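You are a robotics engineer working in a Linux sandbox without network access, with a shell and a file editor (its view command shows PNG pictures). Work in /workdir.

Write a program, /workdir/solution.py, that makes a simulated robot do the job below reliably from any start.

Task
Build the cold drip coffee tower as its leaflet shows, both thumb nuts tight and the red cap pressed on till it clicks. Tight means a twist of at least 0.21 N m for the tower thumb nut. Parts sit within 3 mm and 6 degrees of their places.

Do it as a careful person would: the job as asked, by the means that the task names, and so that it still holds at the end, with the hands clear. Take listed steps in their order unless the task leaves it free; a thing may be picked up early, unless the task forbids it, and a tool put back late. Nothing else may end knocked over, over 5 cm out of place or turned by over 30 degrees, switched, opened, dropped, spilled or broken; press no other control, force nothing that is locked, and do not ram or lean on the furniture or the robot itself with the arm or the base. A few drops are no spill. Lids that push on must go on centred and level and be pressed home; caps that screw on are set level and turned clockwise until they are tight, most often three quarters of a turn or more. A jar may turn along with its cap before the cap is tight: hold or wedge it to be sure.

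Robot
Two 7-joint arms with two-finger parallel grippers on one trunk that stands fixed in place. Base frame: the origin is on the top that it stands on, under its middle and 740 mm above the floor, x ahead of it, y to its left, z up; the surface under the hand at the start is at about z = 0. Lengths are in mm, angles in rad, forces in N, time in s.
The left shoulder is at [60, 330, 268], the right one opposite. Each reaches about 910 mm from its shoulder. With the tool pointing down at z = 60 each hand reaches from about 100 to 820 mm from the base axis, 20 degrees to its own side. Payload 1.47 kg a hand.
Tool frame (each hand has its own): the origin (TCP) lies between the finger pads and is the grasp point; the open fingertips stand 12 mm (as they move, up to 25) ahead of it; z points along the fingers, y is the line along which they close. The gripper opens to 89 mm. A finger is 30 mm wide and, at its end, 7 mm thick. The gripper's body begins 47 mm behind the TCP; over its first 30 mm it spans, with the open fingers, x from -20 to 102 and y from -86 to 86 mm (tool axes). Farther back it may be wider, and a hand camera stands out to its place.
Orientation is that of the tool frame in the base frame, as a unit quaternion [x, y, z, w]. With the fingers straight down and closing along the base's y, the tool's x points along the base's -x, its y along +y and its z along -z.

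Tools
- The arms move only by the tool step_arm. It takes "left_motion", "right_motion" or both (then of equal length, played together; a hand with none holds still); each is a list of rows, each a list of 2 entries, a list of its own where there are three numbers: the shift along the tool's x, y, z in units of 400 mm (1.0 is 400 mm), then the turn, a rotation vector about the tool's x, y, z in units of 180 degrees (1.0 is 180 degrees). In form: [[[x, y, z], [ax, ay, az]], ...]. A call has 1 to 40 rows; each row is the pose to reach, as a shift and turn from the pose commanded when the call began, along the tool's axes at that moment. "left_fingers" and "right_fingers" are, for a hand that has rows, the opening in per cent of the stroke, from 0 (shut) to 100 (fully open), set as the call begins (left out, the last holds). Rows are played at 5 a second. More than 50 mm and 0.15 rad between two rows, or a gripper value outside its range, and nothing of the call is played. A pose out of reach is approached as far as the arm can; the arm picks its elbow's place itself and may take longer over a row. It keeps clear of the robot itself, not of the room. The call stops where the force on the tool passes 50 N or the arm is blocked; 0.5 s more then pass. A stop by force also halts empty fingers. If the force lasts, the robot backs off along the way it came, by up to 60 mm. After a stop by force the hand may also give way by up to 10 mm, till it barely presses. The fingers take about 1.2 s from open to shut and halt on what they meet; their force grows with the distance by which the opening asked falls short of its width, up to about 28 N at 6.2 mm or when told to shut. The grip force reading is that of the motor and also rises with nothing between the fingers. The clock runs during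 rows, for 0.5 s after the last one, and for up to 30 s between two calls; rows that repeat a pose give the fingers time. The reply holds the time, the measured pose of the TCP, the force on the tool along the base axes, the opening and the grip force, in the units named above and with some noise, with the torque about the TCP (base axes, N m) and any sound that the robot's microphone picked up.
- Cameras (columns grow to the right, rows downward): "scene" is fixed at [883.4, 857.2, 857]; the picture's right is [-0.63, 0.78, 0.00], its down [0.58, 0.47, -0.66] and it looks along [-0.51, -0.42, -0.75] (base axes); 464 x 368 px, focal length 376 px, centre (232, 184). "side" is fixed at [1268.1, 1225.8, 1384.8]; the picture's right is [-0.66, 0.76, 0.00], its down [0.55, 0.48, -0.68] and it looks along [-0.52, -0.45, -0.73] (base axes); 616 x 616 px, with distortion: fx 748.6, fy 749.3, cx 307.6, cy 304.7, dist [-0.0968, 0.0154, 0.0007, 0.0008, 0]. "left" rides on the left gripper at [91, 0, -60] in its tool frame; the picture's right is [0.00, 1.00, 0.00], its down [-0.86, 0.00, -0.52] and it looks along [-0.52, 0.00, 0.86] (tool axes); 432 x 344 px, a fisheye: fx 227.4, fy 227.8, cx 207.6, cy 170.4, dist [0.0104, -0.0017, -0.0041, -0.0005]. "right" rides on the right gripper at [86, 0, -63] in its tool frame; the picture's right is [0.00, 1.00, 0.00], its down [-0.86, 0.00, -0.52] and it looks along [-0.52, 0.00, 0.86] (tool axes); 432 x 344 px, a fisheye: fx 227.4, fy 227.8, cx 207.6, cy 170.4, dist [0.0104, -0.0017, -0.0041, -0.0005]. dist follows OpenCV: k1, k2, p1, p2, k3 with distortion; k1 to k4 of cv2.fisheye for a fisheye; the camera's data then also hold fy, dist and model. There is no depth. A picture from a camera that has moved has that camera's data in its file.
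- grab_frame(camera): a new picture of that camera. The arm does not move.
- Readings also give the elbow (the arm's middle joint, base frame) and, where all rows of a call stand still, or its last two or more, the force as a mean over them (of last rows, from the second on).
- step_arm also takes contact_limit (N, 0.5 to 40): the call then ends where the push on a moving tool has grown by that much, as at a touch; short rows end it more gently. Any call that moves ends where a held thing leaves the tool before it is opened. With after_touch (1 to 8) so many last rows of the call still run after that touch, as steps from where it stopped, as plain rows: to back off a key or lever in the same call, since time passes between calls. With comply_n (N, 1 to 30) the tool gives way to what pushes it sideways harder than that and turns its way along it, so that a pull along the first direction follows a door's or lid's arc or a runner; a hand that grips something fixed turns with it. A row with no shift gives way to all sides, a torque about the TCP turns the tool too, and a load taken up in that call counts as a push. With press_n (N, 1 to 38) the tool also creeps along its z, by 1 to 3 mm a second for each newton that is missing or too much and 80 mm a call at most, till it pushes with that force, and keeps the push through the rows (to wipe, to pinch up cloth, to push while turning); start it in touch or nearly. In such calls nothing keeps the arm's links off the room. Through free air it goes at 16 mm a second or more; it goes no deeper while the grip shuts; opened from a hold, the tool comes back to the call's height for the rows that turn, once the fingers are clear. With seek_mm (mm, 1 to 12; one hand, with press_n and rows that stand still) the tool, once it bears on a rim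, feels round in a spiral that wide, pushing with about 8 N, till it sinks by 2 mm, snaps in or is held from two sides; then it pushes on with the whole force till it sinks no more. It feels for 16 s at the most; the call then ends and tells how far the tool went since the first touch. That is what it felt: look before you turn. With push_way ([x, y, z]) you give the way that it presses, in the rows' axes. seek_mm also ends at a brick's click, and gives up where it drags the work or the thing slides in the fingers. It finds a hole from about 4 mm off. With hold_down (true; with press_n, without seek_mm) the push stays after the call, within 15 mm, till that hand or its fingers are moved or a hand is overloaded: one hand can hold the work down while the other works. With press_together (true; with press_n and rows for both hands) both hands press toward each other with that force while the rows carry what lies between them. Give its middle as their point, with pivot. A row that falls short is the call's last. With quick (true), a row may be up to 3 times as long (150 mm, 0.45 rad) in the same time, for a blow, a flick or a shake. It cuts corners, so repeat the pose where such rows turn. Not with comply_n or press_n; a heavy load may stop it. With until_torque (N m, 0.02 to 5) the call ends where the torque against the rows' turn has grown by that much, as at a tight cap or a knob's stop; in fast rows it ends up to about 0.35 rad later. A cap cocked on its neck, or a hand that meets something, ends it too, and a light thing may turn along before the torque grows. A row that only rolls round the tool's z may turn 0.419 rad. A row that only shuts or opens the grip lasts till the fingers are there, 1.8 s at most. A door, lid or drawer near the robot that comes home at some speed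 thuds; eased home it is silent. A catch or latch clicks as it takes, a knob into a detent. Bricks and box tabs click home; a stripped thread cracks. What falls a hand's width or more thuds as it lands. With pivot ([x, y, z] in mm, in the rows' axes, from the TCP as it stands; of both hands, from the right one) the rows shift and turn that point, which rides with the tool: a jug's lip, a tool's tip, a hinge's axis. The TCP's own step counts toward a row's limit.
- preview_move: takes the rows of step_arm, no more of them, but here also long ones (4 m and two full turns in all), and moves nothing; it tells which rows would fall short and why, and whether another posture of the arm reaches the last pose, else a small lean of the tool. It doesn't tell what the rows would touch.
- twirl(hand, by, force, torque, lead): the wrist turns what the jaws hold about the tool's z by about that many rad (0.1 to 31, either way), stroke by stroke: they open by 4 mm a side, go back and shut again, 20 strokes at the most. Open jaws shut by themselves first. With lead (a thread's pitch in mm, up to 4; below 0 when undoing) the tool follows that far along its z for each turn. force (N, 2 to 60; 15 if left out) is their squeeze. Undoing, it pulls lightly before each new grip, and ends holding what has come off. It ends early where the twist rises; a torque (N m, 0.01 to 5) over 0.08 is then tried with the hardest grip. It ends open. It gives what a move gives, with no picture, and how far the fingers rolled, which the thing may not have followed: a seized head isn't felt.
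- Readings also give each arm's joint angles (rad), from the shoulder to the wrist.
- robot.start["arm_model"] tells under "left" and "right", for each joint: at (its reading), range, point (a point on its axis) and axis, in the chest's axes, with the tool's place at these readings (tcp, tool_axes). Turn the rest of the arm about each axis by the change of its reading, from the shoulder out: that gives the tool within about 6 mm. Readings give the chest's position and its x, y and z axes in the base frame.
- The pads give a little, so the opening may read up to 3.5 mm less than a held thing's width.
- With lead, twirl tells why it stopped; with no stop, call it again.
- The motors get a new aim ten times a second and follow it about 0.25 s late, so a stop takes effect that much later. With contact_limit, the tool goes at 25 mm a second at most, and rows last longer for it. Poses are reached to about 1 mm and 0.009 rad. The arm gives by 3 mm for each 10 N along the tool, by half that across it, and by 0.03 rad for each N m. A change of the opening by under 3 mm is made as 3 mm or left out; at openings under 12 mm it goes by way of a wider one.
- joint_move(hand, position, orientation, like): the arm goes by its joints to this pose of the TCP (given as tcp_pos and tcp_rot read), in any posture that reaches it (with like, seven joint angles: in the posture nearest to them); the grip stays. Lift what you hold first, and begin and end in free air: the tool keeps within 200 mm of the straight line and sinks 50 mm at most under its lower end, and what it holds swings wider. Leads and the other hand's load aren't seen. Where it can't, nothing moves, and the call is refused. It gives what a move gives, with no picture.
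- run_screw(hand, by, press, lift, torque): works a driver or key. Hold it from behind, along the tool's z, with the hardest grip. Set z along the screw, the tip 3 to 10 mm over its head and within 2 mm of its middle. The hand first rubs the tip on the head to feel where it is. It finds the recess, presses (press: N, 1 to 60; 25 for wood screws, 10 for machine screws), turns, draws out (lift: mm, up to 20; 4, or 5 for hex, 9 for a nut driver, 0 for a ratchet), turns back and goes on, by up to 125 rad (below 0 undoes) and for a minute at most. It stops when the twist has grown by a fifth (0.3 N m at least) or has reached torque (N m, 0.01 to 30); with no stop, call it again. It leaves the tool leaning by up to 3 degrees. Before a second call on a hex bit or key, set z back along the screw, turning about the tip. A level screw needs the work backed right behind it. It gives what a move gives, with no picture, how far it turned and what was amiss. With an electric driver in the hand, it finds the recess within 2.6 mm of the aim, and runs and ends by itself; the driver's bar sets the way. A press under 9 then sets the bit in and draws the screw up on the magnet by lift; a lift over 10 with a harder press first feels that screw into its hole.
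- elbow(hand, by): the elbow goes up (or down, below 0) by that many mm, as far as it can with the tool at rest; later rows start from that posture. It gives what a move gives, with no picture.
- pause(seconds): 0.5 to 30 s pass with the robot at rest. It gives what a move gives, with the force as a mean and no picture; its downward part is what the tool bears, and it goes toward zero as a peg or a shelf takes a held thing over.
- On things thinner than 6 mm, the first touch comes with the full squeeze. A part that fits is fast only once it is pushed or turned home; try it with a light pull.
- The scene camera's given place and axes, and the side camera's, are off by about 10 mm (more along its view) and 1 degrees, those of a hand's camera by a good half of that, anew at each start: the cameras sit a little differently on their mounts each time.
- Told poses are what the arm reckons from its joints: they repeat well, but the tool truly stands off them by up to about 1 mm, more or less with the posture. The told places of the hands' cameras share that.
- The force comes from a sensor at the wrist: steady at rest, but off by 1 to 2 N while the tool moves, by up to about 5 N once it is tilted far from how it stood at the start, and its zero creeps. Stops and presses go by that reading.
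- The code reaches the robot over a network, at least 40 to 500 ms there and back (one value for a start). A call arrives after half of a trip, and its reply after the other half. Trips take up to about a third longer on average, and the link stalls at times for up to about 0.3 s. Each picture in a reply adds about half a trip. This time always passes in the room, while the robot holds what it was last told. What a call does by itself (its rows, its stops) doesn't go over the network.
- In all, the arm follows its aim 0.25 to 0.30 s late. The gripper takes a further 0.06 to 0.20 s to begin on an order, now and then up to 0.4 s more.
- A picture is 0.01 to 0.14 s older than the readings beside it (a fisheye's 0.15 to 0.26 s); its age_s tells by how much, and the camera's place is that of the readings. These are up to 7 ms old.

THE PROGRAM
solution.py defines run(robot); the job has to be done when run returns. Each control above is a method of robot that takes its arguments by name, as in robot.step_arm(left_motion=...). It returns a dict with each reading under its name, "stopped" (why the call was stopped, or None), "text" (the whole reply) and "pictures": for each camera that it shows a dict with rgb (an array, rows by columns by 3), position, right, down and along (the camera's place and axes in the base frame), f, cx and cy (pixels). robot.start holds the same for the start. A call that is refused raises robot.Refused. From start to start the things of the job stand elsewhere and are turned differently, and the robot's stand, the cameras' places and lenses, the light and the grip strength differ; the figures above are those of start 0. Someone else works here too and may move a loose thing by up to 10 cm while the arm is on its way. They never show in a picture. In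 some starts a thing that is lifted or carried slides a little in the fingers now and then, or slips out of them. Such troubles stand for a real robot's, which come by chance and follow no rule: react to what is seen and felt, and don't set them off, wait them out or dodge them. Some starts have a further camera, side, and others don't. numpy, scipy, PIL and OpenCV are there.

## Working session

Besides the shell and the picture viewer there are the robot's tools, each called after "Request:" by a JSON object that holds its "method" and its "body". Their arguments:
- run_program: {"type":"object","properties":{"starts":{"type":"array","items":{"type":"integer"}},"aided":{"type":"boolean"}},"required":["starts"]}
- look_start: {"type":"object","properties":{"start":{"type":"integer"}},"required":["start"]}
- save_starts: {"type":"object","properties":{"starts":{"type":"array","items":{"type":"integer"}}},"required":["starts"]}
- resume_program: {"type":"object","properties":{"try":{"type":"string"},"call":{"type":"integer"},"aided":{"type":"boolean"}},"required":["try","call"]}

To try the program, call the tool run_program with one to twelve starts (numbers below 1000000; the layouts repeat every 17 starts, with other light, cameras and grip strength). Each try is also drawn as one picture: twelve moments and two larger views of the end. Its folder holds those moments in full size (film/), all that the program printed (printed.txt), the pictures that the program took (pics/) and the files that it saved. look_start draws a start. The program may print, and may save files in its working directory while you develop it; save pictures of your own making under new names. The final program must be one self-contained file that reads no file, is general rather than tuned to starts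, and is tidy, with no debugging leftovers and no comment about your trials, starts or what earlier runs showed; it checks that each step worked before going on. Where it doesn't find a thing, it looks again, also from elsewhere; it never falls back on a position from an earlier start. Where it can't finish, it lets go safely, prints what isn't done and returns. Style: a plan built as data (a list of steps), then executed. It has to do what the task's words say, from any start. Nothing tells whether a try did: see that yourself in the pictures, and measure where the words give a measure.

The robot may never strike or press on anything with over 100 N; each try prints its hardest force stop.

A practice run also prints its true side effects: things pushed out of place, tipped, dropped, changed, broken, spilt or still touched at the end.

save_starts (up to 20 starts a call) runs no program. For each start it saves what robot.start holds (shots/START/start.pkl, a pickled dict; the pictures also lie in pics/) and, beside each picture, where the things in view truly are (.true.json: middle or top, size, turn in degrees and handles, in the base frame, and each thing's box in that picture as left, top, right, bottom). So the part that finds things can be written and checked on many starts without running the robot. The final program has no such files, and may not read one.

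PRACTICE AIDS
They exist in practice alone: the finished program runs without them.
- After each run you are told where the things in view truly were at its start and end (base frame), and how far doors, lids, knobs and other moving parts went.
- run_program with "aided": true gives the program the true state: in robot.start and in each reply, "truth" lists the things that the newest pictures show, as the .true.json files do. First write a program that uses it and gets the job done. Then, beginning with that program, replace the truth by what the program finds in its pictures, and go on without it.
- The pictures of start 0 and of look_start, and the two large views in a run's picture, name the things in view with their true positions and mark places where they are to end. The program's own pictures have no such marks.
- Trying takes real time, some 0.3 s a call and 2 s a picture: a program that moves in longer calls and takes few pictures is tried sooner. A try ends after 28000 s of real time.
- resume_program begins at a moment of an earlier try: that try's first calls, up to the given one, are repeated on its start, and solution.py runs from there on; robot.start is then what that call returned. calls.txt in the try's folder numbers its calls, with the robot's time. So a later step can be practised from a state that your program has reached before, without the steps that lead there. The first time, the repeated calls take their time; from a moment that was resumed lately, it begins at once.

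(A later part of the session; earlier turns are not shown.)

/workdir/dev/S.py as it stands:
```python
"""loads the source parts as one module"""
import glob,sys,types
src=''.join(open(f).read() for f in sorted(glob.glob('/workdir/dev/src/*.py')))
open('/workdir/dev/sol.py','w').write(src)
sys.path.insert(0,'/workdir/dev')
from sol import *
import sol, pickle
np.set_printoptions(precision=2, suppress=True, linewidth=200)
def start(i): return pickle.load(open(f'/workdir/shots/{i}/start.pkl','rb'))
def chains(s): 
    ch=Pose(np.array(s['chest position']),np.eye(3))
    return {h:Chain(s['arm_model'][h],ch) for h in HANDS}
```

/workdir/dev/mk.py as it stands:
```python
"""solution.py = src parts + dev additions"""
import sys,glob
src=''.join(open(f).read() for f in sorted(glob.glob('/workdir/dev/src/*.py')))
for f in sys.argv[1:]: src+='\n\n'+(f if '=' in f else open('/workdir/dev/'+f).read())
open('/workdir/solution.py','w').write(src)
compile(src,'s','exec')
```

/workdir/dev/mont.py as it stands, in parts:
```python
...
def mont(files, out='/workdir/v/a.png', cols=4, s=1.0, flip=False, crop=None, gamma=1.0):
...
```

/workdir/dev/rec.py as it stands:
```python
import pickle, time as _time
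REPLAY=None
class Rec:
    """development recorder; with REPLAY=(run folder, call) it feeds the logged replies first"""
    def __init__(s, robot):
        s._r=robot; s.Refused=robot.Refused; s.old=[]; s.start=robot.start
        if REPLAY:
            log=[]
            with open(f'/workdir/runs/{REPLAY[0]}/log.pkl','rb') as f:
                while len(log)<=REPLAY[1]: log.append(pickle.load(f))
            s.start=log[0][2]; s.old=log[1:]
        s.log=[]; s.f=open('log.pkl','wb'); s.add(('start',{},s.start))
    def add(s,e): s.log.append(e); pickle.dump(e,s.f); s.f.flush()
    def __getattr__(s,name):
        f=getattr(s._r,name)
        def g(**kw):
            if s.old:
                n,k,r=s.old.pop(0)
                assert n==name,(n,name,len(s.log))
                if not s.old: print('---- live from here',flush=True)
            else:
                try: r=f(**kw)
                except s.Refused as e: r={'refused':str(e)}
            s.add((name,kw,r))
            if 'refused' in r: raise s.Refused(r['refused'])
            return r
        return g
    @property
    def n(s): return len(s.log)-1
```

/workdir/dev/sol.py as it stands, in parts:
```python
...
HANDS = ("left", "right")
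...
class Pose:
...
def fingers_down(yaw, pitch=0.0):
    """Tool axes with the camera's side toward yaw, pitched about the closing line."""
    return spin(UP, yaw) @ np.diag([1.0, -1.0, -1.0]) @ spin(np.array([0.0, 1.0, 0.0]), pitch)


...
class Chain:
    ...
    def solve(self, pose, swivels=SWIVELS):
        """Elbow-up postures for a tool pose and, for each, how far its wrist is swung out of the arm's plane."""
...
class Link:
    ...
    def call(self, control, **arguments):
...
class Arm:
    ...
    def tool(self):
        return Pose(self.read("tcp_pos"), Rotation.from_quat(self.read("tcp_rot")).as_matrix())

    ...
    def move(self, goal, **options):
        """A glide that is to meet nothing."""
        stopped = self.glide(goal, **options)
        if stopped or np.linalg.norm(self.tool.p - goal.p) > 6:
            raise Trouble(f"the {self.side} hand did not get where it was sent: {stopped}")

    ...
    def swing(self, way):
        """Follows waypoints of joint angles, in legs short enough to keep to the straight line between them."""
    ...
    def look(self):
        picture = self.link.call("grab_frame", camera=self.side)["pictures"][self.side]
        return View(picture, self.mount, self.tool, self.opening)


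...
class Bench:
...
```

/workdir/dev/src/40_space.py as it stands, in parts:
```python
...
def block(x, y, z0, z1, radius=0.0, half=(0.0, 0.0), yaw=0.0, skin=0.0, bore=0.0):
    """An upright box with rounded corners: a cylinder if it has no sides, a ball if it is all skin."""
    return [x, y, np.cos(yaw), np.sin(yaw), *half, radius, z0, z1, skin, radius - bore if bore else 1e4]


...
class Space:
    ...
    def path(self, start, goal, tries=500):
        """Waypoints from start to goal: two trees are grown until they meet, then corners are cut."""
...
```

```bash
cd /workdir/dev; cat probe_build.py; cat viz.py truth.py mont.py; ls /workdir/runs /workdir/shots /workdir/shots/0 /workdir/shots/0/pics; cat /workdir/shots/0/pics/000_scene.true.json | head -80
```

```text
@dataclass(frozen=True)
class Grip:
    width: float
    tips: float
GRIPS = {"carafe": Grip(58, 26), "shelf": Grip(16.5, 2), "cup": Grip(48.4, 33), "sieve": Grip(11.2, 51), "spreader": Grip(52, 6.5),
 "sleeve": Grip(22, 52), "nut": Grip(30, 6.5), "jar": Grip(58.4, 40), "valve": Grip(7.8, 62), "lid": Grip(58, 8.5), "cap": Grip(21.4, 4)}
# kind, x, seat, entry, mate
PLAN=[("carafe",0,20,24.2,'base'),("shelf",0,107.5,212.5,'base'),("cup",0,93.5,119.5,'shelf'),("sieve",0,99.5,147.5,'cup'),("spreader",0,142.5,163.5,'cup'),("sleeve",-70,119.5,212.5,'base'),("sleeve",70,119.5,212.5,'base'),
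 ("shelf",0,185.5,212.5,'base'),("nut",-70,197.5,212.5,'base'),("nut",70,197.5,212.5,'base'),("jar",0,179.5,197.5,'shelf'),("valve",0,182.5,247.5,'jar'),("lid",0,240.5,270.5,'jar'),("cap",0,260,270.5,'valve')]
PLAN=[("carafe",0,20,24.2,'base'),("shelf",0,106,212,'base'),("cup",0,92,118,'shelf'),("sieve",0,96,146,'cup'),("spreader",0,140,160,'cup'),("sleeve",-70,118,212,'base'),("sleeve",70,118,212,'base'),("shelf",0,184,212,'base'),("nut",-70,196,212,'base')]
SHORT=[("carafe",0,20,24.2,'base'),("shelf",0,106,212,'base'),("jar",0,100,118,'shelf'),("valve",0,103,168,'jar'),("lid",0,161,191,'jar'),("cap",0,181,191,'valve')]
YAWS=np.radians(np.arange(0,360,10))
STOP_AFTER=99; HOOK=None
def run(robot):
    go(Rec(robot))
def tru(robot,kind,near):
    T=[r for n,k,r in robot.log if 'truth' in r][-1]['truth']
    T=[t for t in T if t['name'].endswith(kind)]
    if not T: return None
    t=min(T,key=lambda t:np.linalg.norm(np.array([*t['centre'][:2],t['foot_top_z'][0]])-near)); return t['centre'][:2],t['foot_top_z'],t['yaw'],t['tilt']
def go(robot):
    np.set_printoptions(precision=2, suppress=True, linewidth=200)
    B=Bench(robot); L,R=B.arms; link=B.link
    def say(tag,a=L):
        r=link.reading; print('   ',robot.n,tag,'t',r['time_s'],'p',a.tool.p,'F',a.read('contact_force'),'M',a.read('moment'),'open',a.opening,a.read('gripper_force'),'|',[l[:200] for l in r['text'].split('\n') if not l.startswith(('left_','right_','chest','time_s','right j','left j'))],flush=True)
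    B.things=[Thing(t['name'].split()[-1],upright(*t['centre'][:2],0,np.radians(t['yaw']))) for t in robot.start['truth'] if 'leaflet' not in t['name']]
    B.fixtures=[block(-230-500,0,0,2000,half=(500,3000)),block(60,660,0,265,half=(230,130),yaw=1.6)]
    base=[t for t in B.things if t.kind=='base'][0]; placed=[base]
    for a in B.arms: a.move(Pose(np.array([*a.tool.p[:2],400.]),a.tool.R))
    def goto(a,pose):
        q,s=a.chain.solve(pose); sp=Space(a.chain,a.hand(),B.travel_blocks(a)).spare(q)
        B.travel(a,q[np.argmin(np.abs(s)+0.1*np.abs(q-a.q)@JOINT_COST+100*(sp<0))])
    goto(R,Pose(np.array([330,-480,420.]),fingers_down(0)))
    V=[]
    for yaw in (2.4,0.8,-0.8,-2.4):
        goto(L,Pose(base.pose.p+[0,0,270]+10*heading(yaw),fingers_down(yaw))); link.call('pause',seconds=0.5); V.append(L.look())
    first=True
    for kind,x,seat,entry,mate in (SHORT if base.pose.p[0]>400 else PLAN):
        if HOOK and HOOK(locals()): return
        g=GRIPS[kind]; part=[t for t in B.things if t.kind==kind and t not in placed][0]; mate=[t for t in placed if t.kind==mate][-1]
        print('==',kind,part.pose.p,'call',robot.n,flush=True)
        wide=min(WIDEST,g.width+22) if not first else WIDEST; zt=g.tips+fingertip(g.width)
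        free=standing(part,30)
        if kind=='shelf': grasps=[Pose(28.6*heading(a)+zt*UP,fingers_down(a+s*np.pi/2)) for a,s in zip(np.radians([80,100,260,280]),(1,-1,1,-1))]; wide=33
        else: grasps=[Pose(zt*UP,fingers_down(o)) for o in YAWS]
        if kind in('jar','valve','shelf') and kind!='shelf': grasps+=[Pose((g.tips+8)*UP,fingers_down(o,p))@Pose(np.array([0,0,-fingertip(g.width)+5])) for o in YAWS for p in (-.5,-.3,.3,.5)]
        goals=[(o.tilt*0+abs(o.R[2,0]),part.pose@o) for o in grasps]
        q,goal=next(B.approaches(L,goals,hand_balls(wide),hand_balls(wide),[part])); grasp=[o for o,(c,gl) in zip(grasps,goals) if gl is goal][0]
        B.travel(L,q)
        for k in range(4):
            top=max(t[2] for t in part.shape.tubes)
            goal=part.pose@grasp
            L.move(goal.raised(top-g.tips+15),opening=wide,rest=5)
            v=L.look(); tt=tru(robot,kind,part.pose.p)
            if np.linalg.norm(tt[0]-part.pose.p[:2])<6: break
            print('MOVED',tt); part.pose=upright(*tt[0],0,np.radians(tt[2])); B.rise(L); L.move(Pose(np.array([*part.pose.p[:2],L.tool.p[2]]),L.tool.R))
        if first:
            calibrate(V+[v],B.things); first=False; v.pose=L.tool
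            print('mount',L.mount.pose.p,'told',L.mount.told.p,'base',base.pose.p,np.degrees(base.pose.yaw))
        part.pose=upright(*part.pose.p[:2],0,part.pose.yaw)
        fit([(v,part)],{part:free},B.things); print('    seen',part.pose.p,np.degrees(part.pose.yaw),'truth',tt)
        goal=upright(*part.pose.p[:2],0,part.pose.yaw)@grasp
        L.move(goal,step=15,rest=1); L.fingers(0); say('shut')
        v=L.look(); fit([(v,part)],{part:free},B.things); L.load,L.hold=part,L.tool.inv()@part.pose
        print('    hold',L.hold.p,'truth',tru(robot,kind,part.pose.p))
        L.move(L.aim.raised(120),step=12); B.rise(L); say('lifted')
        rel=g.width+8; off=np.zeros(3)
        def target():
            t=mate.pose@upright(x,0,0); return upright(*(t.p+off)[:2],base.pose.p[2]+seat,base.pose.yaw)
        def tool_for(yaw):
            t=target(); 
            if kind=='shelf': return Pose(t.p,spin(UP,t.yaw+yaw))@L.hold.inv()
            if 1: return Pose(t.p,spin(UP,t.yaw+yaw))@L.hold.inv()
            Rt=fingers_down(t.yaw+yaw); return Pose(t.p-Rt@L.hold.p,Rt)
        yaws=[0,np.pi] if kind=='shelf' else YAWS
        goals=[(0,tool_for(y)) for y in yaws]
        q,goal=next(B.approaches(L,goals,hand_balls(rel),L.hand()))
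        yaw=[y for y,(c,gl) in zip(yaws,goals) if gl is goal][0]
        B.travel(L,q); print('    yaw on tower',np.degrees(wrap(np.arctan2(goal.R[1,0],goal.R[0,0])-base.pose.yaw)),'q',L.q)
        if L.opening<g.width-4: say('LOST'); L.look(); print(tru(robot,kind,part.pose.p)); return
        hold0=L.hold
        def sight(wide=False):
            v=L.look(); b0=base.pose
            fit([(v,base)],{base:np.array([3,3,0.5,0,0,0.03])},B.things,spans=(6,4,2.5,1.5,1.5) if wide else (2.5,1.5,1.5),homes={base:upright(*b0.p[:2],0,b0.yaw)})
            for t in placed[1:]: t.pose=base.pose@b0.inv()@t.pose
            if mate is not base: fit([(v,mate)],{mate:np.array([.7,.7,0.2,0,0,0.01*(mate.kind=='shelf')])},B.things,spans=(2.5,1.5,1.5))
            fit([(v,part)],{part:np.array([2,2,.5,0.01,0.01,0.03*(kind=='shelf')])},B.things,homes={part:L.tool@hold0})
            L.hold=L.tool.inv()@part.pose
            err=(part.pose.p-target().p)
            print('   ',robot.n,'base',base.pose.p,round(np.degrees(base.pose.yaw),2),'mate',base.pose.inv()(mate.pose.p),'hold',L.hold.p-hold0.p,np.degrees(turn_of(L.hold.R@hold0.R.T)),'ERR',err,round(np.degrees(wrap(part.pose.yaw-base.pose.yaw,np.pi)),2)*(kind=='shelf'),'truth',tru(robot,kind,part.pose.p),flush=True)
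            return np.linalg.norm(err[:2])+(70*abs(wrap(part.pose.yaw-base.pose.yaw,np.pi)) if kind=='shelf' else 0)
        L.move(tool_for(yaw).raised(entry-seat+14),rest=2); sight(True)
        off=2*heading(len(placed)*2.4); L.move(tool_for(yaw).raised(entry-seat+4),step=3,rest=1); sight()
        st=L.glide(tool_for(yaw).raised(max(entry-seat-6,-4)),step=1.5,contact_limit=4); say('entry'); print('    foot',part.pose.p[2],'off',off)
        if st and part.pose.p[2]>entry-2.5:
            L.glide(L.aim,rest=3,press_n=4,seek_mm=4,push_way=list(L.aim.R.T@-UP)); L.aim=L.tool; say('seek'); off=0*off; link.call('pause',seconds=0.5); sight(); st=None
            if part.pose.p[2]>entry-1.5: print('SEEK FAILED'); return
        off=(part.pose.p-target().p+off)*[1,1,0]*0.5
        if not st and part.pose.p[2]-seat>10: st=L.glide(tool_for(yaw).raised(6),step=4,contact_limit=5); say('slide')
        if not st: st=L.glide(tool_for(yaw).raised(-6),step=1,contact_limit=4); say('seat')
        print('    foot',part.pose.p[2],'seat',seat); L.look(); print('    truth',tru(robot,kind,part.pose.p))
        if kind=='nut':
            print('    CALL',robot.n)
            for k in range(0):
                link.call('twirl',hand='left',by=31,force=20,torque=0.3,lead=1.5); say('twirl'); L.aim=L.tool; L.look(); print('    truth',tru(robot,kind,part.pose.p),tru(robot,'base',base.pose.p))
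                if link.reading['stopped'] or 'twist' in link.reading['text']: break
        elif kind=='cap':
            print('    CALL',robot.n)
            for f in (8,14,22,32):
                L.glide(L.aim,rest=10,press_n=f); L.aim=L.tool; say(f'press {f}'); L.look(); print('    truth',tru(robot,kind,part.pose.p),tru(robot,'valve',part.pose.p),part.pose.p)
                if 'click' in link.reading['text']: break
            L.move(L.aim.raised(2),rest=2); say('eased')
        elif part.pose.p[2]>seat+3:
            print('NOT SEATED'); return
        L.load=None; L.fingers(rel); part.pose=target(); placed.append(part); say('open')
        L.move(L.aim.raised(25),step=10,rest=1); L.look(); print('    END truth',tru(robot,kind,part.pose.p),'want',part.pose.p); B.rise(L)
from S import *
import glob
from mont import mont
def show(edges,k=4,pad=10,box=None,gamma=0.75,label=''):
    if not isinstance(edges,list): edges=[edges]
    v=edges[0].view; P=np.vstack([e.pixels() for e in edges])
    lo=np.maximum(P.min(0)-pad,0).astype(int); hi=np.minimum(P.max(0)+pad,v.size).astype(int)
    if box: k=min(box/(hi-lo))
    im=(255*(v.rgb[lo[1]:hi[1],lo[0]:hi[0],::-1]/255)**gamma).astype(np.uint8); im=cv2.resize(im,None,fx=k,fy=k,interpolation=cv2.INTER_CUBIC)
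    for e in edges:
        for p,o in zip(e.pixels(),e.sorts): cv2.circle(im,tuple((((p-lo+.5)*k-.5)*16).astype(int)),16,[(255,0,255),(0,255,0),(0,0,255)][o],-1,cv2.LINE_AA,4)
    cv2.putText(im,label,(3,14),0,0.5,(0,255,255))
    return im
def truth_things(T):
    return [Thing(t['name'].split()[-1],upright(*t['centre'][:2],t['foot_top_z'][0],np.radians(t['yaw']))) for t in T if 'leaflet' not in t['name']]
def tool_of(r,h): return Pose(np.array(r[h+'_tcp_pos']),Rotation.from_quat(r[h+'_tcp_rot']).as_matrix())
def load_log(path):
    if '/' not in path: path=glob.glob(f'/workdir/runs/{path}*/log.pkl')[0]
    log=[]
    with open(path,'rb') as f:
        try:
            while 1: log.append(pickle.load(f))
        except EOFError: pass
    return log[0] if isinstance(log[0],list) else log
def log_views(path):
    log=load_log(path); out=[]; last=None; s=log[0][2]; M={h:Mount(*[tool_of(s,h).inv()@told_pose(s['pictures'][h])]*2) for h in HANDS}
    for h in HANDS: M[h].home=M[h].pose
    for k,(n,kw,r) in enumerate(log):
        if 'left_tcp_pos' in r: last=r
        if n=='grab_frame' and kw['camera'] in HANDS:
            h=kw['camera']
            v=View(r['pictures'][h],M[h],tool_of(last,h),last[h+'_opening']); v.tool=v.pose; v.hand=h; v.truth=r.get('truth'); v.k=k; v.reading=last; out.append(v)
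    return out,M,log
import json,glob
def truth(i):
    out={}
    for c in ['scene','side','left','right']:
        try: t=json.load(open(f'/workdir/shots/{i}/pics/000_{c}.true.json'))
        except FileNotFoundError: continue
        for th in t['things']:
            out[(th['name'],tuple(th['centre']))]=th
    return list(out.values())
if __name__=='__main__':
    import numpy as np
    from collections import defaultdict
    D=defaultdict(list)
    for i in range(17):
        T=truth(i)
        P=np.array([t['centre'][:2] for t in T])
        d=np.linalg.norm(P[:,None]-P[None],axis=2)+1e4*np.eye(len(P))
        a,b=np.unravel_index(d.argmin(),d.shape)
        print(i,len(T),'mind',round(d.min()),T[a]['name'],T[b]['name'])
        for t in T: D[t['name']].append((i,t['centre'],t['yaw'],t['size']))
    for k,v in D.items():
        print(k,set(tuple(x[3]) for x in v))
        print('   ',' '.join(f"{x[0]}:({x[1][0]:.0f},{x[1][1]:.0f}"+(f",{x[2]:.0f})" if k in('drip tower base','tower shelf') else ')') for x in v))
import cv2, numpy as np, sys
def mont(files, out='/workdir/v/a.png', cols=4, s=1.0, flip=False, crop=None, gamma=1.0):
    ims=[]
    for f in files:
        im=cv2.imread(f) if isinstance(f,str) else f
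        if flip: im=im[::-1,::-1]
        if crop: im=im[crop[1]:crop[3],crop[0]:crop[2]]
        if gamma!=1: im=(255*(im/255.)**gamma).astype(np.uint8)
        im=cv2.resize(im,None,fx=s,fy=s,interpolation=cv2.INTER_CUBIC)
        if isinstance(f,str): cv2.putText(im,f.split('/')[-1][:-4],(4,14),0,0.5,(0,255,255),1)
        ims.append(im)
    h=max(i.shape[0] for i in ims); w=max(i.shape[1] for i in ims)
    ims=[np.pad(i,((0,h-i.shape[0]),(0,w-i.shape[1]),(0,0))) for i in ims]
    while len(ims)%cols: ims.append(np.zeros_like(ims[0]))
    cv2.imwrite(out,np.vstack([np.hstack(ims[k:k+cols]) for k in range(0,len(ims),cols)]))
/workdir/runs:
002_start13
003_start11
004_start11
005_start14
006_start13
007_start13
008_start13
009_start13
010_start13
011_start13
012_start13
013_start13
014_start13
014_start14
015_start13
015_start14
015_start30
016_start14
016_start30

/workdir/shots:
0
1
10
11
12
13
14
15
16
2
3
4
5
6
7
8
9

/workdir/shots/0:
pics
start.pkl

/workdir/shots/0/pics:
000_left.json
000_left.png
000_left.true.json
000_right.json
000_right.png
000_right.true.json
000_scene.json
000_scene.png
000_scene.true.json
000_side.json
000_side.png
000_side.true.json
{"time_s": 0.0, "things": [{"name": "drip tower base", "centre": [332.0, 394.0, 106.0], "size": [202.0, 112.0, 212.0], "yaw": 113.0, "tilt": 0, "foot_top_z": [0.0, 212.0], "box": [196, 135, 272, 216]}, {"name": "amber carafe", "centre": [526.0, 121.0, 33.0], "size": [58.0, 58.0, 66.0], "yaw": -77.0, "tilt": 0, "foot_top_z": [0.0, 66.0], "box": [112, 166, 135, 194]}, {"name": "tower shelf", "centre": [122.0, 128.0, 6.0], "size": [168.0, 74.0, 12.0], "yaw": -68.0, "tilt": 0, "foot_top_z": [0.0, 12.0], "box": [193, 114, 238, 130]}, {"name": "white filter cup", "centre": [356.0, 179.0, 27.0], "size": [58.0, 58.0,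 54.0], "yaw": -52.0, "tilt": 0, "foot_top_z": [0.0, 54.0], "box": [168, 148, 187, 170]}, {"name": "stemmed sieve", "centre": [410.0, 70.0, 32.0], "size": [40.0, 40.0, 64.0], "yaw": 134.0, "tilt": 0, "foot_top_z": [0.0, 64.0], "box": [137, 143, 149, 163]}, {"name": "black drip spreader", "centre": [474.0, -14.0, 8.0], "size": [52.0, 52.0, 15.0], "yaw": 166.0, "tilt": 0, "foot_top_z": [0.0, 15.0], "box": [102, 149, 119, 162]}, {"name": "brass post sleeve", "centre": [485.0, 339.0, 33.0], "size": [22.0, 22.0, 66.0], "yaw": -158.0, "tilt": 0, "foot_top_z": [0.0, 66.0], "box": [179, 198, 189, 219]}, {"name": "brass post sleeve", "centre": [469.0, 421.0, 33.0], "size": [22.0, 22.0, 66.0], "yaw": 81.0, "tilt": 0, "foot_top_z": [0.0, 66.0], "box": [205, 210, 214, 231]}, {"name": "tower shelf", "centre": [307.0, 728.0, 6.0], "size": [168.0, 74.0, 12.0], "yaw": -123.0, "tilt": 0, "foot_top_z": [0.0, 12.0], "box": [320, 224, 356, 280]}, {"name": "clear water jar", "centre": [475.0, 244.0, 34.0], "size": [58.0, 58.0, 68.0], "yaw": 179.0, "tilt": 0, "foot_top_z": [0.0, 68.0], "box": [152, 174, 174, 203]}, {"name": "drip valve", "centre": [487.0, 467.0, 44.0], "size": [28.0, 28.0, 88.0], "yaw": 81.0, "tilt": 0, "foot_top_z": [0.0, 88.0], "box": [213, 222, 223, 245]}, {"name": "wooden jar lid", "centre": [425.0, 577.0, 8.0], "size": [58.0, 58.0, 16.0], "yaw": -65.0, "tilt": 0, "foot_top_z": [0.0, 16.0], "box": [253, 236, 276, 257]}, {"name": "tower thumb nut", "centre": [207.0, 318.0, 8.0], "size": [30.0, 30.0, 15.0], "yaw": 106.0, "tilt": 0, "foot_top_z": [0.0, 15.0], "box": [237, 154, 246, 162]}, {"name": "tower thumb nut", "centre": [554.0, 407.0, 8.0], "size": [30.0, 30.0, 15.0], "yaw": 29.0, "tilt": 0, "foot_top_z": [0.0, 15.0], "box": [178, 237, 190, 249]}, {"name": "red valve cap",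 "centre": [453.0, 715.0, 8.0], "size": [22.0, 22.0, 16.0], "yaw": 127.0, "tilt": 0, "foot_top_z": [0.0, 16.0], "box": [298, 281, 307, 292]}]}
```

View /workdir/start0/pics/000_scene.png

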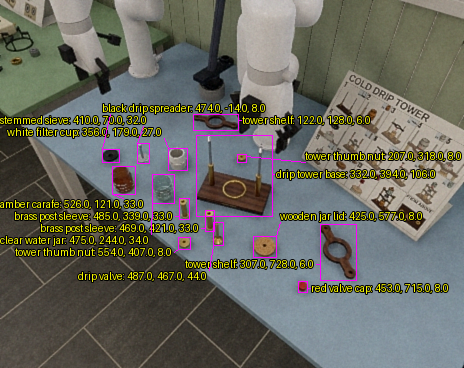

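View /workdir/start0/pics/000_left.png

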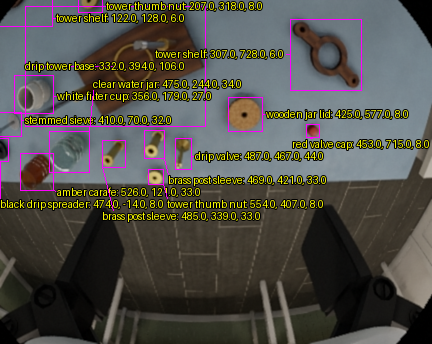

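```bash
cd /workdir/runs; cut -c1-330 016_start30/printed.txt | tail -60; echo ------; cut -c1-300 016_start14/printed.txt | tail -30; cd ../dev; python truth.py
```

```text
== carafe [ 394. -118.    0.] call 19
mount [ 84.85   0.46 -61.84] told [ 86.3   0.5 -63. ] base [406.43 297.14  -0.37] -90.2043161616116
    seen [ 393.85 -117.96    0.28] 157.00000000000773 truth ([394.0, -118.0], [0.0, 66.0], 157.0, 0)
    26 shut t 43.4 p [ 393.8 -117.9   47.5] F [ 0.1 -0.2 -0.3] M [-0.02  0.01  0.01] open 58.0 27.4 | []
    hold [-0.   -0.09 46.67] truth ([394.0, -118.0], [0.0, 66.0], 157.0, 0)
    28 lifted t 46.5 p [ 393.8 -117.7  167.3] F [-0.3 -0.1 -0.9] M [ 0.02 -0.04 -0.01] open 58.0 27.7 | []
    yaw on tower 39.970761498032715 q [ 0.1  -0.33  0.    2.57  0.    0.9  -0.78]
    34 base [407.36 296.79   0.27] -90.08 mate [0. 0. 0.] hold [-0.14  0.13 -0.11] [-0.1  -0.31 -0.  ] ERR [-0.29  0.15 17.97] -0.0 truth ([407.0, 297.0], [37.0, 104.0], -170.0, 0)
    36 base [407.27 296.92   0.04] -90.1 mate [0. 0. 0.] hold [-0.15  0.14 -0.11] [-0.09 -0.32 -0.  ] ERR [0.55 0.18 8.6 ] -0.0 truth ([406.0, 298.0], [28.0, 94.0], -170.0, 0)
    37 entry t 60.0 p [406.1 298.5  67.5] F [0.3 0.1 0.6] M [-0.06  0.11  0.  ] open 58.0 27.1 | ["stopped in row 7 (left hand): the force on the tool changed by as much as was asked; the commanded pose now lies on the row's line, as far along as the tool got"]
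    foot 20.940924824940005 off [-1.47  1.35  0.  ]
    foot 20.940924824940005 seat 20
    truth ([406.0, 298.0], [20.0, 86.0], -170.0, 0)
    39 open t 61.6 p [406.1 298.5  67.4] F [ 0.   0.  -0.2] M [-0.02  0.02  0.  ] open 66.4 0.1 | []
    END truth ([406.0, 298.0], [20.0, 86.0], -170.0, 0) want [406.66 297.73  20.04]
== shelf [194.33  48.5    0.11] call 42
    seen [194.58  48.67   0.32] -115.99394118013211 truth ([195.0, 49.0], [0.0, 12.0], -116.0, 0)
    51 shut t 78.9 p [221.7  40.6  26.8] F [-0.2  0.1  0.1] M [-0.03 -0.03  0.01] open 15.7 27.9 | []
    hold [ 0.58 28.86 26.41] truth ([194.0, 49.0], [0.0, 12.0], -115.0, 0)
    54 lifted t 82.8 p [222.2  41.  157.3] F [ 0.1  0.2 -0.5] M [-0.02  0.01 -0.01] open 15.7 27.7 | []
    yaw on tower 9.12061581575086 q [ 0.08 -0.34  0.    2.25 -0.    1.22 -1.34]
    58 base [406.54 296.61  -0.04] -90.08 mate [0. 0. 0.] hold [-0.11  0.18 -0.04] [-0.48 -0.59  0.17] ERR [  0.98   0.36 120.73] -0.29 truth ([408.0, 298.0], [226.0, 238.0], -90.0, 0)
    60 base [406.47 296.4   -0.02] -90.08 mate [0. 0. 0.] hold [-0.1   0.2  -0.23] [-0.93 -0.73  0.13] ERR [  0.06   0.27 110.46] 0.23 truth ([407.0, 295.0], [215.0, 228.0], -90.0, 1)
    61 entry t 92.5 p [434.7 300.7 237.4] F [-0.4  0.3 -0.1] M [ 0.03 -0.03  0.01] open 15.7 28.2 | ["stopped in row 7 (left hand): the force on the tool changed by as much as was asked; the commanded pose now lies on the row's line, as far along as the tool got"]
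    foot 210.92351493785924 off [ 0.17 -1.99  0.  ]
    62 seek t 101.8 p [434.  301.3 177.9] F [-0.1  0.6 -0.3] M [ 0.   -0.02 -0.01] open 15.7 27.4 | ['the left tool went since the first touch: [-1.1, 0.6, -59.3]']
    64 base [406.28 296.64  -0.25] -90.21 mate [0. 0. 0.] hold [-0.11  0.09 -0.61] [-0.8  -1.18  0.28] ERR [-0.28 -0.75 45.89] -0.18 truth ([406.0, 296.0], [151.0, 164.0], -90.0, 0)
    65 slide t 106.1 p [434.2 301.2 137.7] F [ 0.  -0.2 -0.9] M [0.04 0.01 0.  ] open 15.7 27.6 | []
    66 seat t 108.5 p [434.4 301.3 132.5] F [-0.5 -0.1  0.8] M [-0.09  0.04 -0.03] open 15.7 27.8 | ["stopped in row 9 (left hand): the force on the tool changed by as much as was asked; the commanded pose now lies on the row's line, as far along as the tool got"]
    foot 106.38138492908226 seat 106
    truth ([406.0, 297.0], [106.0, 118.0], -90.0, 0)
    68 open t 110.2 p [434.4 301.4 132.5] F [ 0.2 -0.1 -0.2] M [0.02 0.03 0.  ] open 24.9 0.1 | []
    END truth ([406.0, 297.0], [106.0, 118.0], -90.0, 0) want [406.14 296.26 105.75]
== jar [220.78 338.95   0.09] call 71
    seen [221.67 338.87  -0.07] -114.00000000000065 truth ([222.0, 339.0], [0.0, 68.0], -114.0, 0)
    80 shut t 129.4 p [229.4 340.7  61.7] F [0.4 0.1 0.4] M [-0.04  0.02  0.  ] open 57.1 27.2 | []
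    hold [22.39  0.04 57.59] truth ([222.0, 339.0], [0.0, 68.0], -114.0, 0)
    83 lifted t 133.3 p [229.  341.2 192.2] F [ 0.1  0.4 -1.7] M [-0.07  0.06  0.02] open 57.1 27.6 | []
    yaw on tower 90.04618989635422 q [-0.26  0.06  0.34  2.01  0.02  1.58  0.08]
    88 base [407.19 297.3   -0.43] -90.11 mate [  0.77  -0.49 106.15] hold [ 0.4  -0.24 -0.37] [ 0.09  0.19 -0.05] ERR [ 0.08  0.71 32.52] -0.0 truth ([406.0, 297.0], [131.0, 200.0], -130.0, 0)
    90 base [407.18 297.24  -0.18] -90.18 mate [  0.83  -0.38 106.21] hold [ 0.47 -0.12 -0.46] [ 0.07  0.19 -0.04] ERR [ 0.77  0.8  22.4 ] -0.0 truth ([408.0, 299.0], [121.0, 190.0], -130.0, 0)
    91 entry t 144.9 p [415.6 298.2 176.4] F [ 0.2  0.1 -1.6] M [-0.02  0.08  0.01] open 57.1 27.3 | ["stopped in row 7 (left hand): the force on the tool changed by as much as was asked; the commanded pose now lies on the row's line, as far along as the tool got"]
    foot 115.3261069055435 off [1.22 1.59 0.  ]
    foot 115.3261069055435 seat 100
    truth ([408.0, 298.0], [115.0, 183.0], -130.0, 0)
NOT SEATED
------
    hold [-0.04 -0.02 56.07] truth ([410.0, 98.0], [0.0, 54.0], 175.0, 0)
    77 lifted t 126.9 p [409.5  98.1 185.7] F [-0.5  0.2 -0.6] M [-0.02 -0.07  0.01] open 48.0 27.1 | []
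    yaw on tower -149.8180987746563 q [ 0.14 -0.9   0.01  2.8   0.01  1.24 -2.18]
    81 base [285.74 294.82  -0.31] 16.73 mate [  0.95   0.58 106.04] hold [ 0.02  0.01 -0.09] [-0.1  -0.12  0.  ] ERR [-0.52 -0.23 40.33] 0.0 truth ([286.0, 295.0], [132.0, 186.0], -163.0, 0)
    83 base [285.5  294.69  -0.33] 16.69 mate [  0.91   0.53 106.06] hold [ 0.08  0.02 -0.14] [-0.09 -0.12  0.  ] ERR [-0.12 -0.26 29.89] 0.0 truth ([287.0, 297.0], [121.0, 175.0], -163.0, 0)
    84 entry t 136.7 p [287.6 297.  167.6] F [-0.2 -0.1 -0.5] M [ 0.   -0.04  0.02] open 48.0 27.3 | []
    foot 111.6654914220336 off [1.22 1.59 0.  ]
    85 slide t 138.3 p [287.1 296.7 153.4] F [-0.3  0.1 -0.6] M [-0.01 -0.05  0.02] open 48.0 27.8 | []
    86 seat t 140.8 p [287.1 296.5 148.1] F [-0.7  0.1  0.5] M [ 0.   -0.05  0.02] open 48.0 26.8 | ["stopped in row 9 (left hand): the force on the tool changed by as much as was asked; the commanded pose now lies on the row's line, as far along as the tool got"]
    foot 92.16496008520242 seat 92
    truth ([287.0, 296.0], [92.0, 146.0], -163.0, 0)
    88 open t 143.0 p [287.1 296.6 148.1] F [-0.3  0.   0.1] M [-0.02 -0.03  0.01] open 57.3 0.0 | []
    END truth ([287.0, 296.0], [92.0, 146.0], -163.0, 0) want [286.82 296.12  91.67]
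== sieve [320.98 -18.42  -0.  ] call 91
    seen [321.88 -17.69   0.02] -92.99999999999984 truth ([321.0, -18.0], [0.0, 64.0], -93.0, 0)
    98 shut t 158.0 p [321.8 -18.1  75.8] F [-0.4  0.1  0. ] M [-0.02 -0.05  0.01] open 12.1 27.8 | []
    hold [-0.48  0.26 75.77] truth ([321.0, -18.0], [0.0, 64.0], -93.0, 0)
    101 lifted t 162.3 p [322.  -18.  205.6] F [-0.3  0.1 -0.4] M [-0.01 -0.05  0.02] open 12.1 28.0 | []
Traceback (most recent call last):
  File "solution.py", line 956, in run
    go(Rec(robot))
    ~~^^^^^^^^^^^^
  File "solution.py", line 1018, in go
    q,goal=next(B.approaches(L,goals,hand_balls(rel),L.hand()))
           ~~~~^^^^^^^^^^^^^^^^^^^^^^^^^^^^^^^^^^^^^^^^^^^^^^^^
StopIteration
0 15 mind 49 brass post sleeve drip valve
1 15 mind 70 drip valve tower thumb nut
2 16 mind 76 tower thumb nut red valve cap
3 16 mind 78 clear water jar drip valve
4 15 mind 64 brass post sleeve tower thumb nut
5 15 mind 61 amber carafe brass post sleeve
6 15 mind 74 amber carafe tower thumb nut
7 16 mind 59 brass post sleeve tower thumb nut
8 15 mind 64 brass post sleeve red valve cap
9 15 mind 59 brass post sleeve drip valve
10 15 mind 82 white filter cup drip valve
11 16 mind 56 brass post sleeve tower thumb nut
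12 15 mind 60 brass post sleeve tower thumb nut
13 15 mind 82 tower thumb nut red valve cap
14 15 mind 87 brass post sleeve wooden jar lid
15 15 mind 68 brass post sleeve clear water jar
16 15 mind 82 amber carafe tower thumb nut
drip tower base {(202.0, 112.0, 212.0)}
    0:(332,394,113) 1:(350,310,-87) 2:(303,314,91) 3:(273,327,-75) 4:(263,292,-156) 5:(313,115,-175) 6:(267,394,-9) 7:(532,228,123) 8:(285,299,43) 9:(274,402,-171) 10:(195,2,174) 11:(281,324,-133) 12:(240,285,84) 13:(406,297,-90) 14:(286,296,17) 15:(291,283,-12) 16:(244,301,-80)
amber carafe {(58.0, 58.0, 66.0)}
    0:(526,121) 1:(235,379) 2:(469,355) 3:(255,32) 4:(213,444) 5:(364,0) 6:(379,143) 7:(174,261) 8:(149,140) 9:(510,292) 10:(319,-176) 11:(388,48) 12:(229,-101) 13:(394,-118) 14:(479,339) 15:(539,377) 16:(494,345)
tower shelf {(168.0, 74.0, 12.0)}
    0:(122,128,-68) 0:(307,728,-123) 1:(289,96,78) 1:(240,563,-75) 2:(509,41,87) 2:(285,566,175) 3:(128,131,-178) 3:(512,213,60) 4:(123,122,-173) 4:(328,595,-5) 5:(217,-191,-93) 5:(245,461,-103) 6:(88,187,146) 6:(312,564,-154) 7:(-17,169,36) 7:(557,484,-137) 8:(398,-65,18) 8:(339,512,-33) 9:(222,43,-77) 9:(244,705,-134) 10:(-49,-188,44) 10:(168,255,90) 11:(140,140,-121) 11:(556,310,-131) 12:(68,153,88) 12:(181,624,-110) 13:(195,49,-116) 13:(285,672,-112) 14:(257,147,-7) 14:(211,601,88) 15:(147,19,96) 15:(227,493,-100) 16:(218,19,-110) 16:(346,713,130)
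white filter cup {(58.0, 58.0, 54.0)}
    0:(356,179) 1:(464,-3) 2:(471,232) 3:(101,-48) 4:(284,37) 5:(138,-46) 6:(521,60) 7:(272,-91) 8:(397,106) 9:(505,-33) 10:(357,-84) 11:(234,45) 12:(172,-8) 13:(476,131) 14:(410,98) 15:(493,6) 16:(426,207)
stemmed sieve {(40.0, 40.0, 64.0)}
    0:(410,70) 1:(375,-57) 2:(169,302) 3:(190,-66) 4:(450,364) 5:(330,-94) 6:(417,272) 7:(299,17) 8:(468,313) 9:(337,133) 10:(241,-383) 11:(319,-58) 12:(398,4) 13:(340,-36) 14:(321,-18) 15:(466,292) 16:(455,100)
black drip spreader {(52.0, 52.0, 15.0)}
    0:(474,-14) 1:(505,241) 2:(386,-53) 3:(407,-37) 4:(411,60) 5:(333,-226) 6:(279,180) 7:(133,158) 8:(545,120) 9:(392,-32) 10:(394,-309) 11:(170,-127) 12:(271,-188) 13:(466,-5) 14:(350,-139) 15:(371,147) 16:(347,99)
brass post sleeve {(22.0, 22.0, 66.0)}
    0:(485,339) 0:(469,421) 1:(492,568) 1:(385,84) 2:(202,219) 2:(206,405) 3:(338,-109) 3:(403,138) 4:(494,526) 4:(481,634) 5:(303,316) 5:(304,-9) 6:(341,258) 6:(454,568) 7:(199,27) 7:(635,315) 8:(262,93) 8:(467,461) 9:(191,211) 9:(520,522) 10:(371,96) 10:(322,339) 11:(418,221) 11:(598,167) 12:(214,58) 12:(90,462) 13:(288,254) 13:(404,558) 14:(472,595) 14:(358,711) 15:(366,499) 15:(480,456) 16:(540,68) 16:(505,545)
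clear water jar {(58.0, 58.0, 68.0)}
    0:(475,244) 1:(427,491) 2:(435,517) 3:(705,365) 4:(486,211) 5:(147,48) 6:(287,707) 7:(357,350) 8:(527,599) 9:(405,701) 10:(296,180) 11:(693,409) 12:(363,282) 13:(222,339) 14:(514,213) 15:(464,522) 16:(414,545)
drip valve {(28.0, 28.0, 88.0)}
    0:(487,467) 1:(463,405) 2:(537,316) 3:(771,407) 4:(261,714) 5:(190,588) 6:(396,752) 7:(444,382) 8:(405,786) 9:(468,549) 10:(348,-2) 11:(717,327) 12:(440,389) 13:(506,464) 14:(281,464) 15:(399,708) 16:(322,515)
wooden jar lid {(58.0, 58.0, 16.0)}
    0:(425,577) 1:(425,724) 2:(504,778) 3:(669,574) 4:(521,753) 5:(150,234) 6:(473,697) 7:(461,108) 8:(541,447) 9:(496,430) 10:(213,438) 11:(579,490) 12:(215,460) 13:(289,496) 14:(393,631) 15:(493,649) 16:(415,309)
tower thumb nut {(30.0, 30.0, 15.0)}
    0:(207,318) 0:(554,407) 1:(163,276) 1:(530,425) 2:(413,64) 2:(297,706) 3:(432,50) 3:(472,424) 4:(332,152) 4:(517,466) 5:(312,-294) 5:(54,181) 6:(387,69) 6:(439,393) 7:(311,127) 7:(221,82) 8:(213,479) 8:(332,714) 9:(297,263) 9:(315,543) 10:(179,-101) 10:(422,210) 11:(402,275) 11:(517,69) 12:(210,118) 12:(397,596) 13:(506,283) 13:(466,613) 14:(205,9) 14:(521,518) 15:(330,54) 15:(334,589) 16:(513,265) 16:(387,426)
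red valve cap {(22.0, 22.0, 16.0)}
    0:(453,715) 1:(395,624) 2:(373,704) 3:(583,137) 4:(265,520) 5:(375,438) 6:(522,419) 7:(693,390) 8:(466,397) 9:(488,687) 10:(356,423) 11:(686,279) 12:(391,454) 13:(441,691) 14:(440,442) 15:(317,393) 16:(522,432)
cold drip tower leaflet {(420.0, 193.0, 265.0)}
    2:(36,652) 3:(421,658) 7:(326,602) 11:(449,656)
```

```bash
cd /workdir/dev; cat > t5.py <<'E'
from S import *
for i in range(17):
    s=start(i); sc=s['pictures']['scene']
    print(i,np.array(s['left_tcp_pos']),np.array(s['right_tcp_pos']),np.array(s['left_joint angles']),np.array(s['right_joint angles']),np.array(sc['position']),'side' in s['pictures'])
print(s['arm_model']['left']['range'])
E
python t5.py; python - <<'E'
import sys; sys.path.insert(0,'/workdir/dev')
from mont import mont
mont([f'/workdir/shots/{i}/pics/000_scene.png' for i in range(17)],cols=5,s=0.8)
E
```

```text
0 [383.4 513.6 332.7] [462.2   9.6 291.4] [-0.79 -0.37  0.22  2.1   0.08  1.41  2.55] [ 0.52  0.17  0.2   1.66 -0.03  1.32 -2.42] [883.4 857.2 857. ] True
1 [415.7 491.8 340.3] [545.2   9.7 254.5] [-0.78 -0.31  0.29  2.02  0.09  1.42  2.63] [ 0.3   0.44  0.41  1.42 -0.17  1.32 -2.43] [1274.8  965.1  940.4] True
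2 [ 69.4 730.6 281.1] [456.4  75.2 279.1] [-1.45 -0.26 -0.09  2.16 -0.03  1.24  1.62] [ 0.57  0.32  0.28  1.5  -0.09  1.33 -2.29] [ 919.8 1272.4 1568.3] True
3 [342.9 406.8 339.3] [ 549.5 -329.6  216.6] [-0.8  -0.69  0.36  2.27  0.23  1.53  2.62] [ 1.85 -0.84 -1.47  1.92 -0.85  1.41 -2.54] [1136.2  177.9  943.4] True
4 [342.7 420.6 353.1] [ 549.8 -330.   216.4] [-0.59 -0.63  0.19  2.23  0.11  1.53  2.7 ] [-1.32  0.58  1.55  1.95 -0.62  1.25 -2.69] [ 961.3 1037.2 1290.8] True
5 [409.9 215.3 302.5] [ 377.9 -103.1  291.2] [ 0.66 -0.39 -0.28  2.2  -0.11  1.33 -2.72] [ 0.84 -0.3  -0.19  2.16 -0.06  1.28 -2.47] [-94.5  25.  774.8] True
6 [351.9 535.7 324.6] [385.6  69.3 342.9] [-0.98 -0.44  0.29  2.17  0.12  1.4   2.41] [ 0.82  0.13  0.08  1.55 -0.01  1.46 -2.25] [ 900.8 -123.   826.2] True
7 [419.9 486.5 253.7] [491.6 -54.7 352.9] [-0.94 -0.31  0.48  2.25  0.15  1.18  2.6 ] [ 0.08  0.14  0.54  1.53 -0.07  1.49 -2.52] [1003.6  366.5  893.4] True
8 [401.3 429.2 300.2] [386.9  59.9 306.3] [-0.54 -0.43  0.21  2.24  0.09  1.32  2.77] [ 0.8   0.1   0.08  1.7  -0.01  1.35 -2.26] [1027.3 -142.4  875.8] True
9 [369.1 523.6 345. ] [462.5   5.2 345.9] [-0.81 -0.39  0.2   2.08  0.08  1.44  2.51] [ 0.62  0.16  0.09  1.51 -0.02  1.47 -2.44] [1087.7  873.7  689.6] True
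10 [431.  168.4 279. ] [380.5 -92.6 290.3] [ 1.27 -0.35 -0.75  2.15 -0.25  1.27 -2.51] [ 0.85 -0.28 -0.19  2.14 -0.05  1.27 -2.46] [ 998.5 1129.  1296.7] True
11 [363.7 394.8 322.7] [388.3  51.5 278.9] [-0.85 -0.66  0.46  2.28  0.28  1.48  2.63] [ 0.78  0.08  0.08  1.8  -0.01  1.26 -2.27] [1054.7  492.5  885. ] True
12 [410.9 465.9 277.2] [387.1  60.6 311.8] [-0.68 -0.35  0.27  2.24  0.1   1.25  2.68] [ 0.76  0.1   0.12  1.68 -0.01  1.36 -2.26] [1250.8 1106.6 1283.7] True
13 [383.4 520.1 359.5] [388.1  48.  316. ] [-0.96 -0.37  0.34  2.01  0.12  1.48  2.49] [ 0.77  0.07  0.09  1.7  -0.    1.37 -2.28] [ 813.7 1001.   837.4] True
14 [363.4 527.9 359.4] [462.4   6.  250.3] [-0.89 -0.4   0.25  2.05  0.1   1.49  2.47] [ 0.52  0.17  0.19  1.77 -0.04  1.2  -2.42] [ 839.  1106.2  760.3] True
15 [371.7 521.7 332.1] [536.6  24.8 254. ] [-0.81 -0.39  0.21  2.12  0.08  1.41  2.51] [ 0.36  0.44  0.37  1.41 -0.16  1.32 -2.4 ] [625.6 975.9 978.9] True
16 [360.6 488.8 359.3] [463.1   6.7 316.6] [-0.81 -0.48  0.24  2.1   0.11  1.51  2.55] [ 0.53  0.16  0.18  1.59 -0.03  1.39 -2.42] [ 720.1 -173.5  967.3] True
[[-3.05433, 3.05433], [-2.02458, 2.05949], [-3.05433, 3.05433], [-0.05236, 3.15905], [-3.05433, 3.05433], [-1.65806, 3.10669], [-3.05433, 3.05433]]
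```

View /workdir/v/a.png

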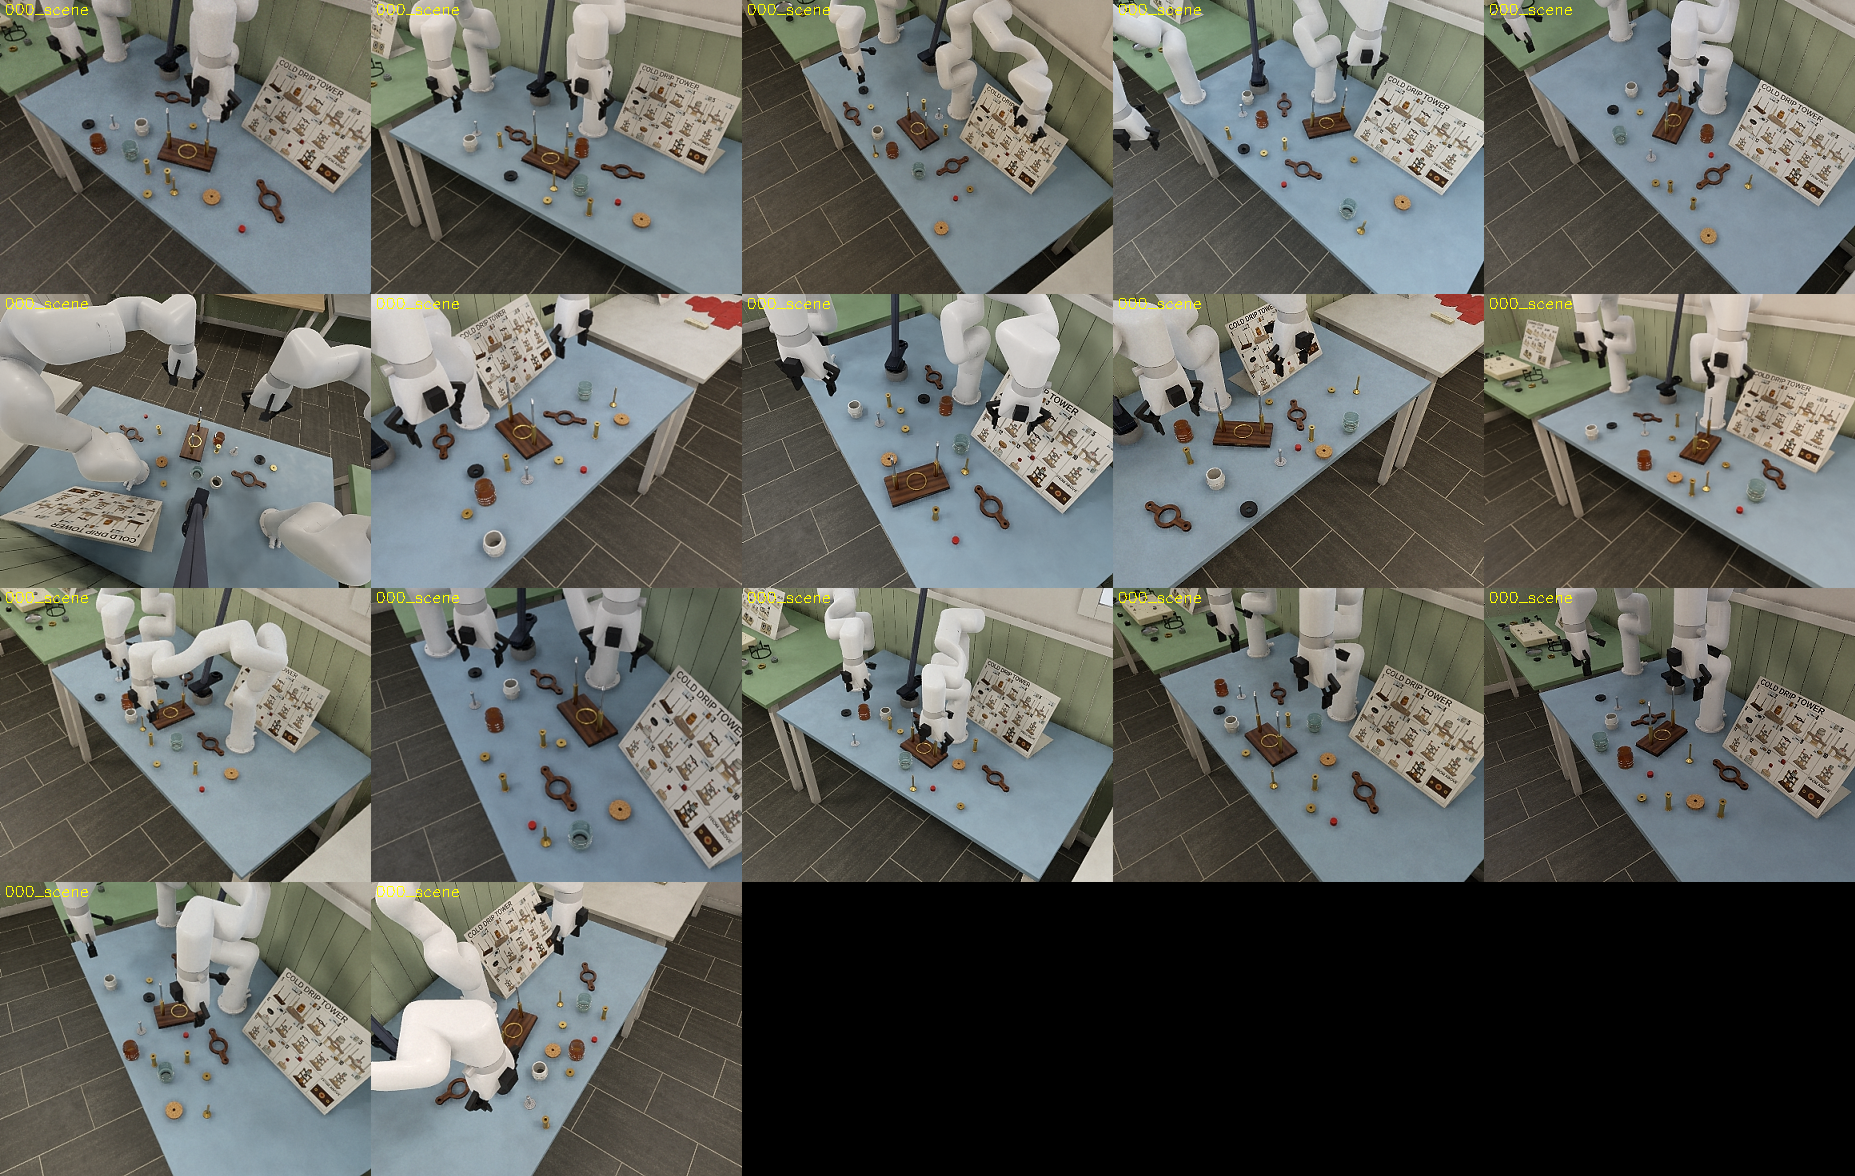

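```bash
cd /workdir/dev; cat > probe_survey.py <<'E'
def run(robot):
    robot=Rec(robot); B=Bench(robot); L,R=B.arms
    for a in B.arms: a.move(Pose(np.array([*a.tool.p[:2],420.]),a.tool.R))
    B.fixtures=[block(0,0,-100,290,half=(3000,3000))]
    for a,spot in ((R,(400,-200)),(L,(400,380))):
        az=np.arctan2(spot[1]-a.chain.shoulder[1],spot[0]-60)
        qs=[]
        for y in (-2.36,-.79,.79,2.36):
            q,s=a.chain.solve(Pose(np.array([*spot,420.]),fingers_down(az+y)),np.zeros(1))
            qs.append(q[np.argmin(np.abs(q[:,[0,2]]).sum(1))])
        qs.sort(key=lambda q:-q[6]*np.sign(a.q[6]))
        for q in qs:
            a.swing([a.q,q]); B.link.call('pause',seconds=0.5); a.look()
        print(a.side,a.q)
    for c in robot.start['pictures']:
        if c not in HANDS: robot.grab_frame(camera=c)
    print(B.link.reading['time_s'])
E
python mk.py rec.py probe_survey.py
```

```text
(no output)
```

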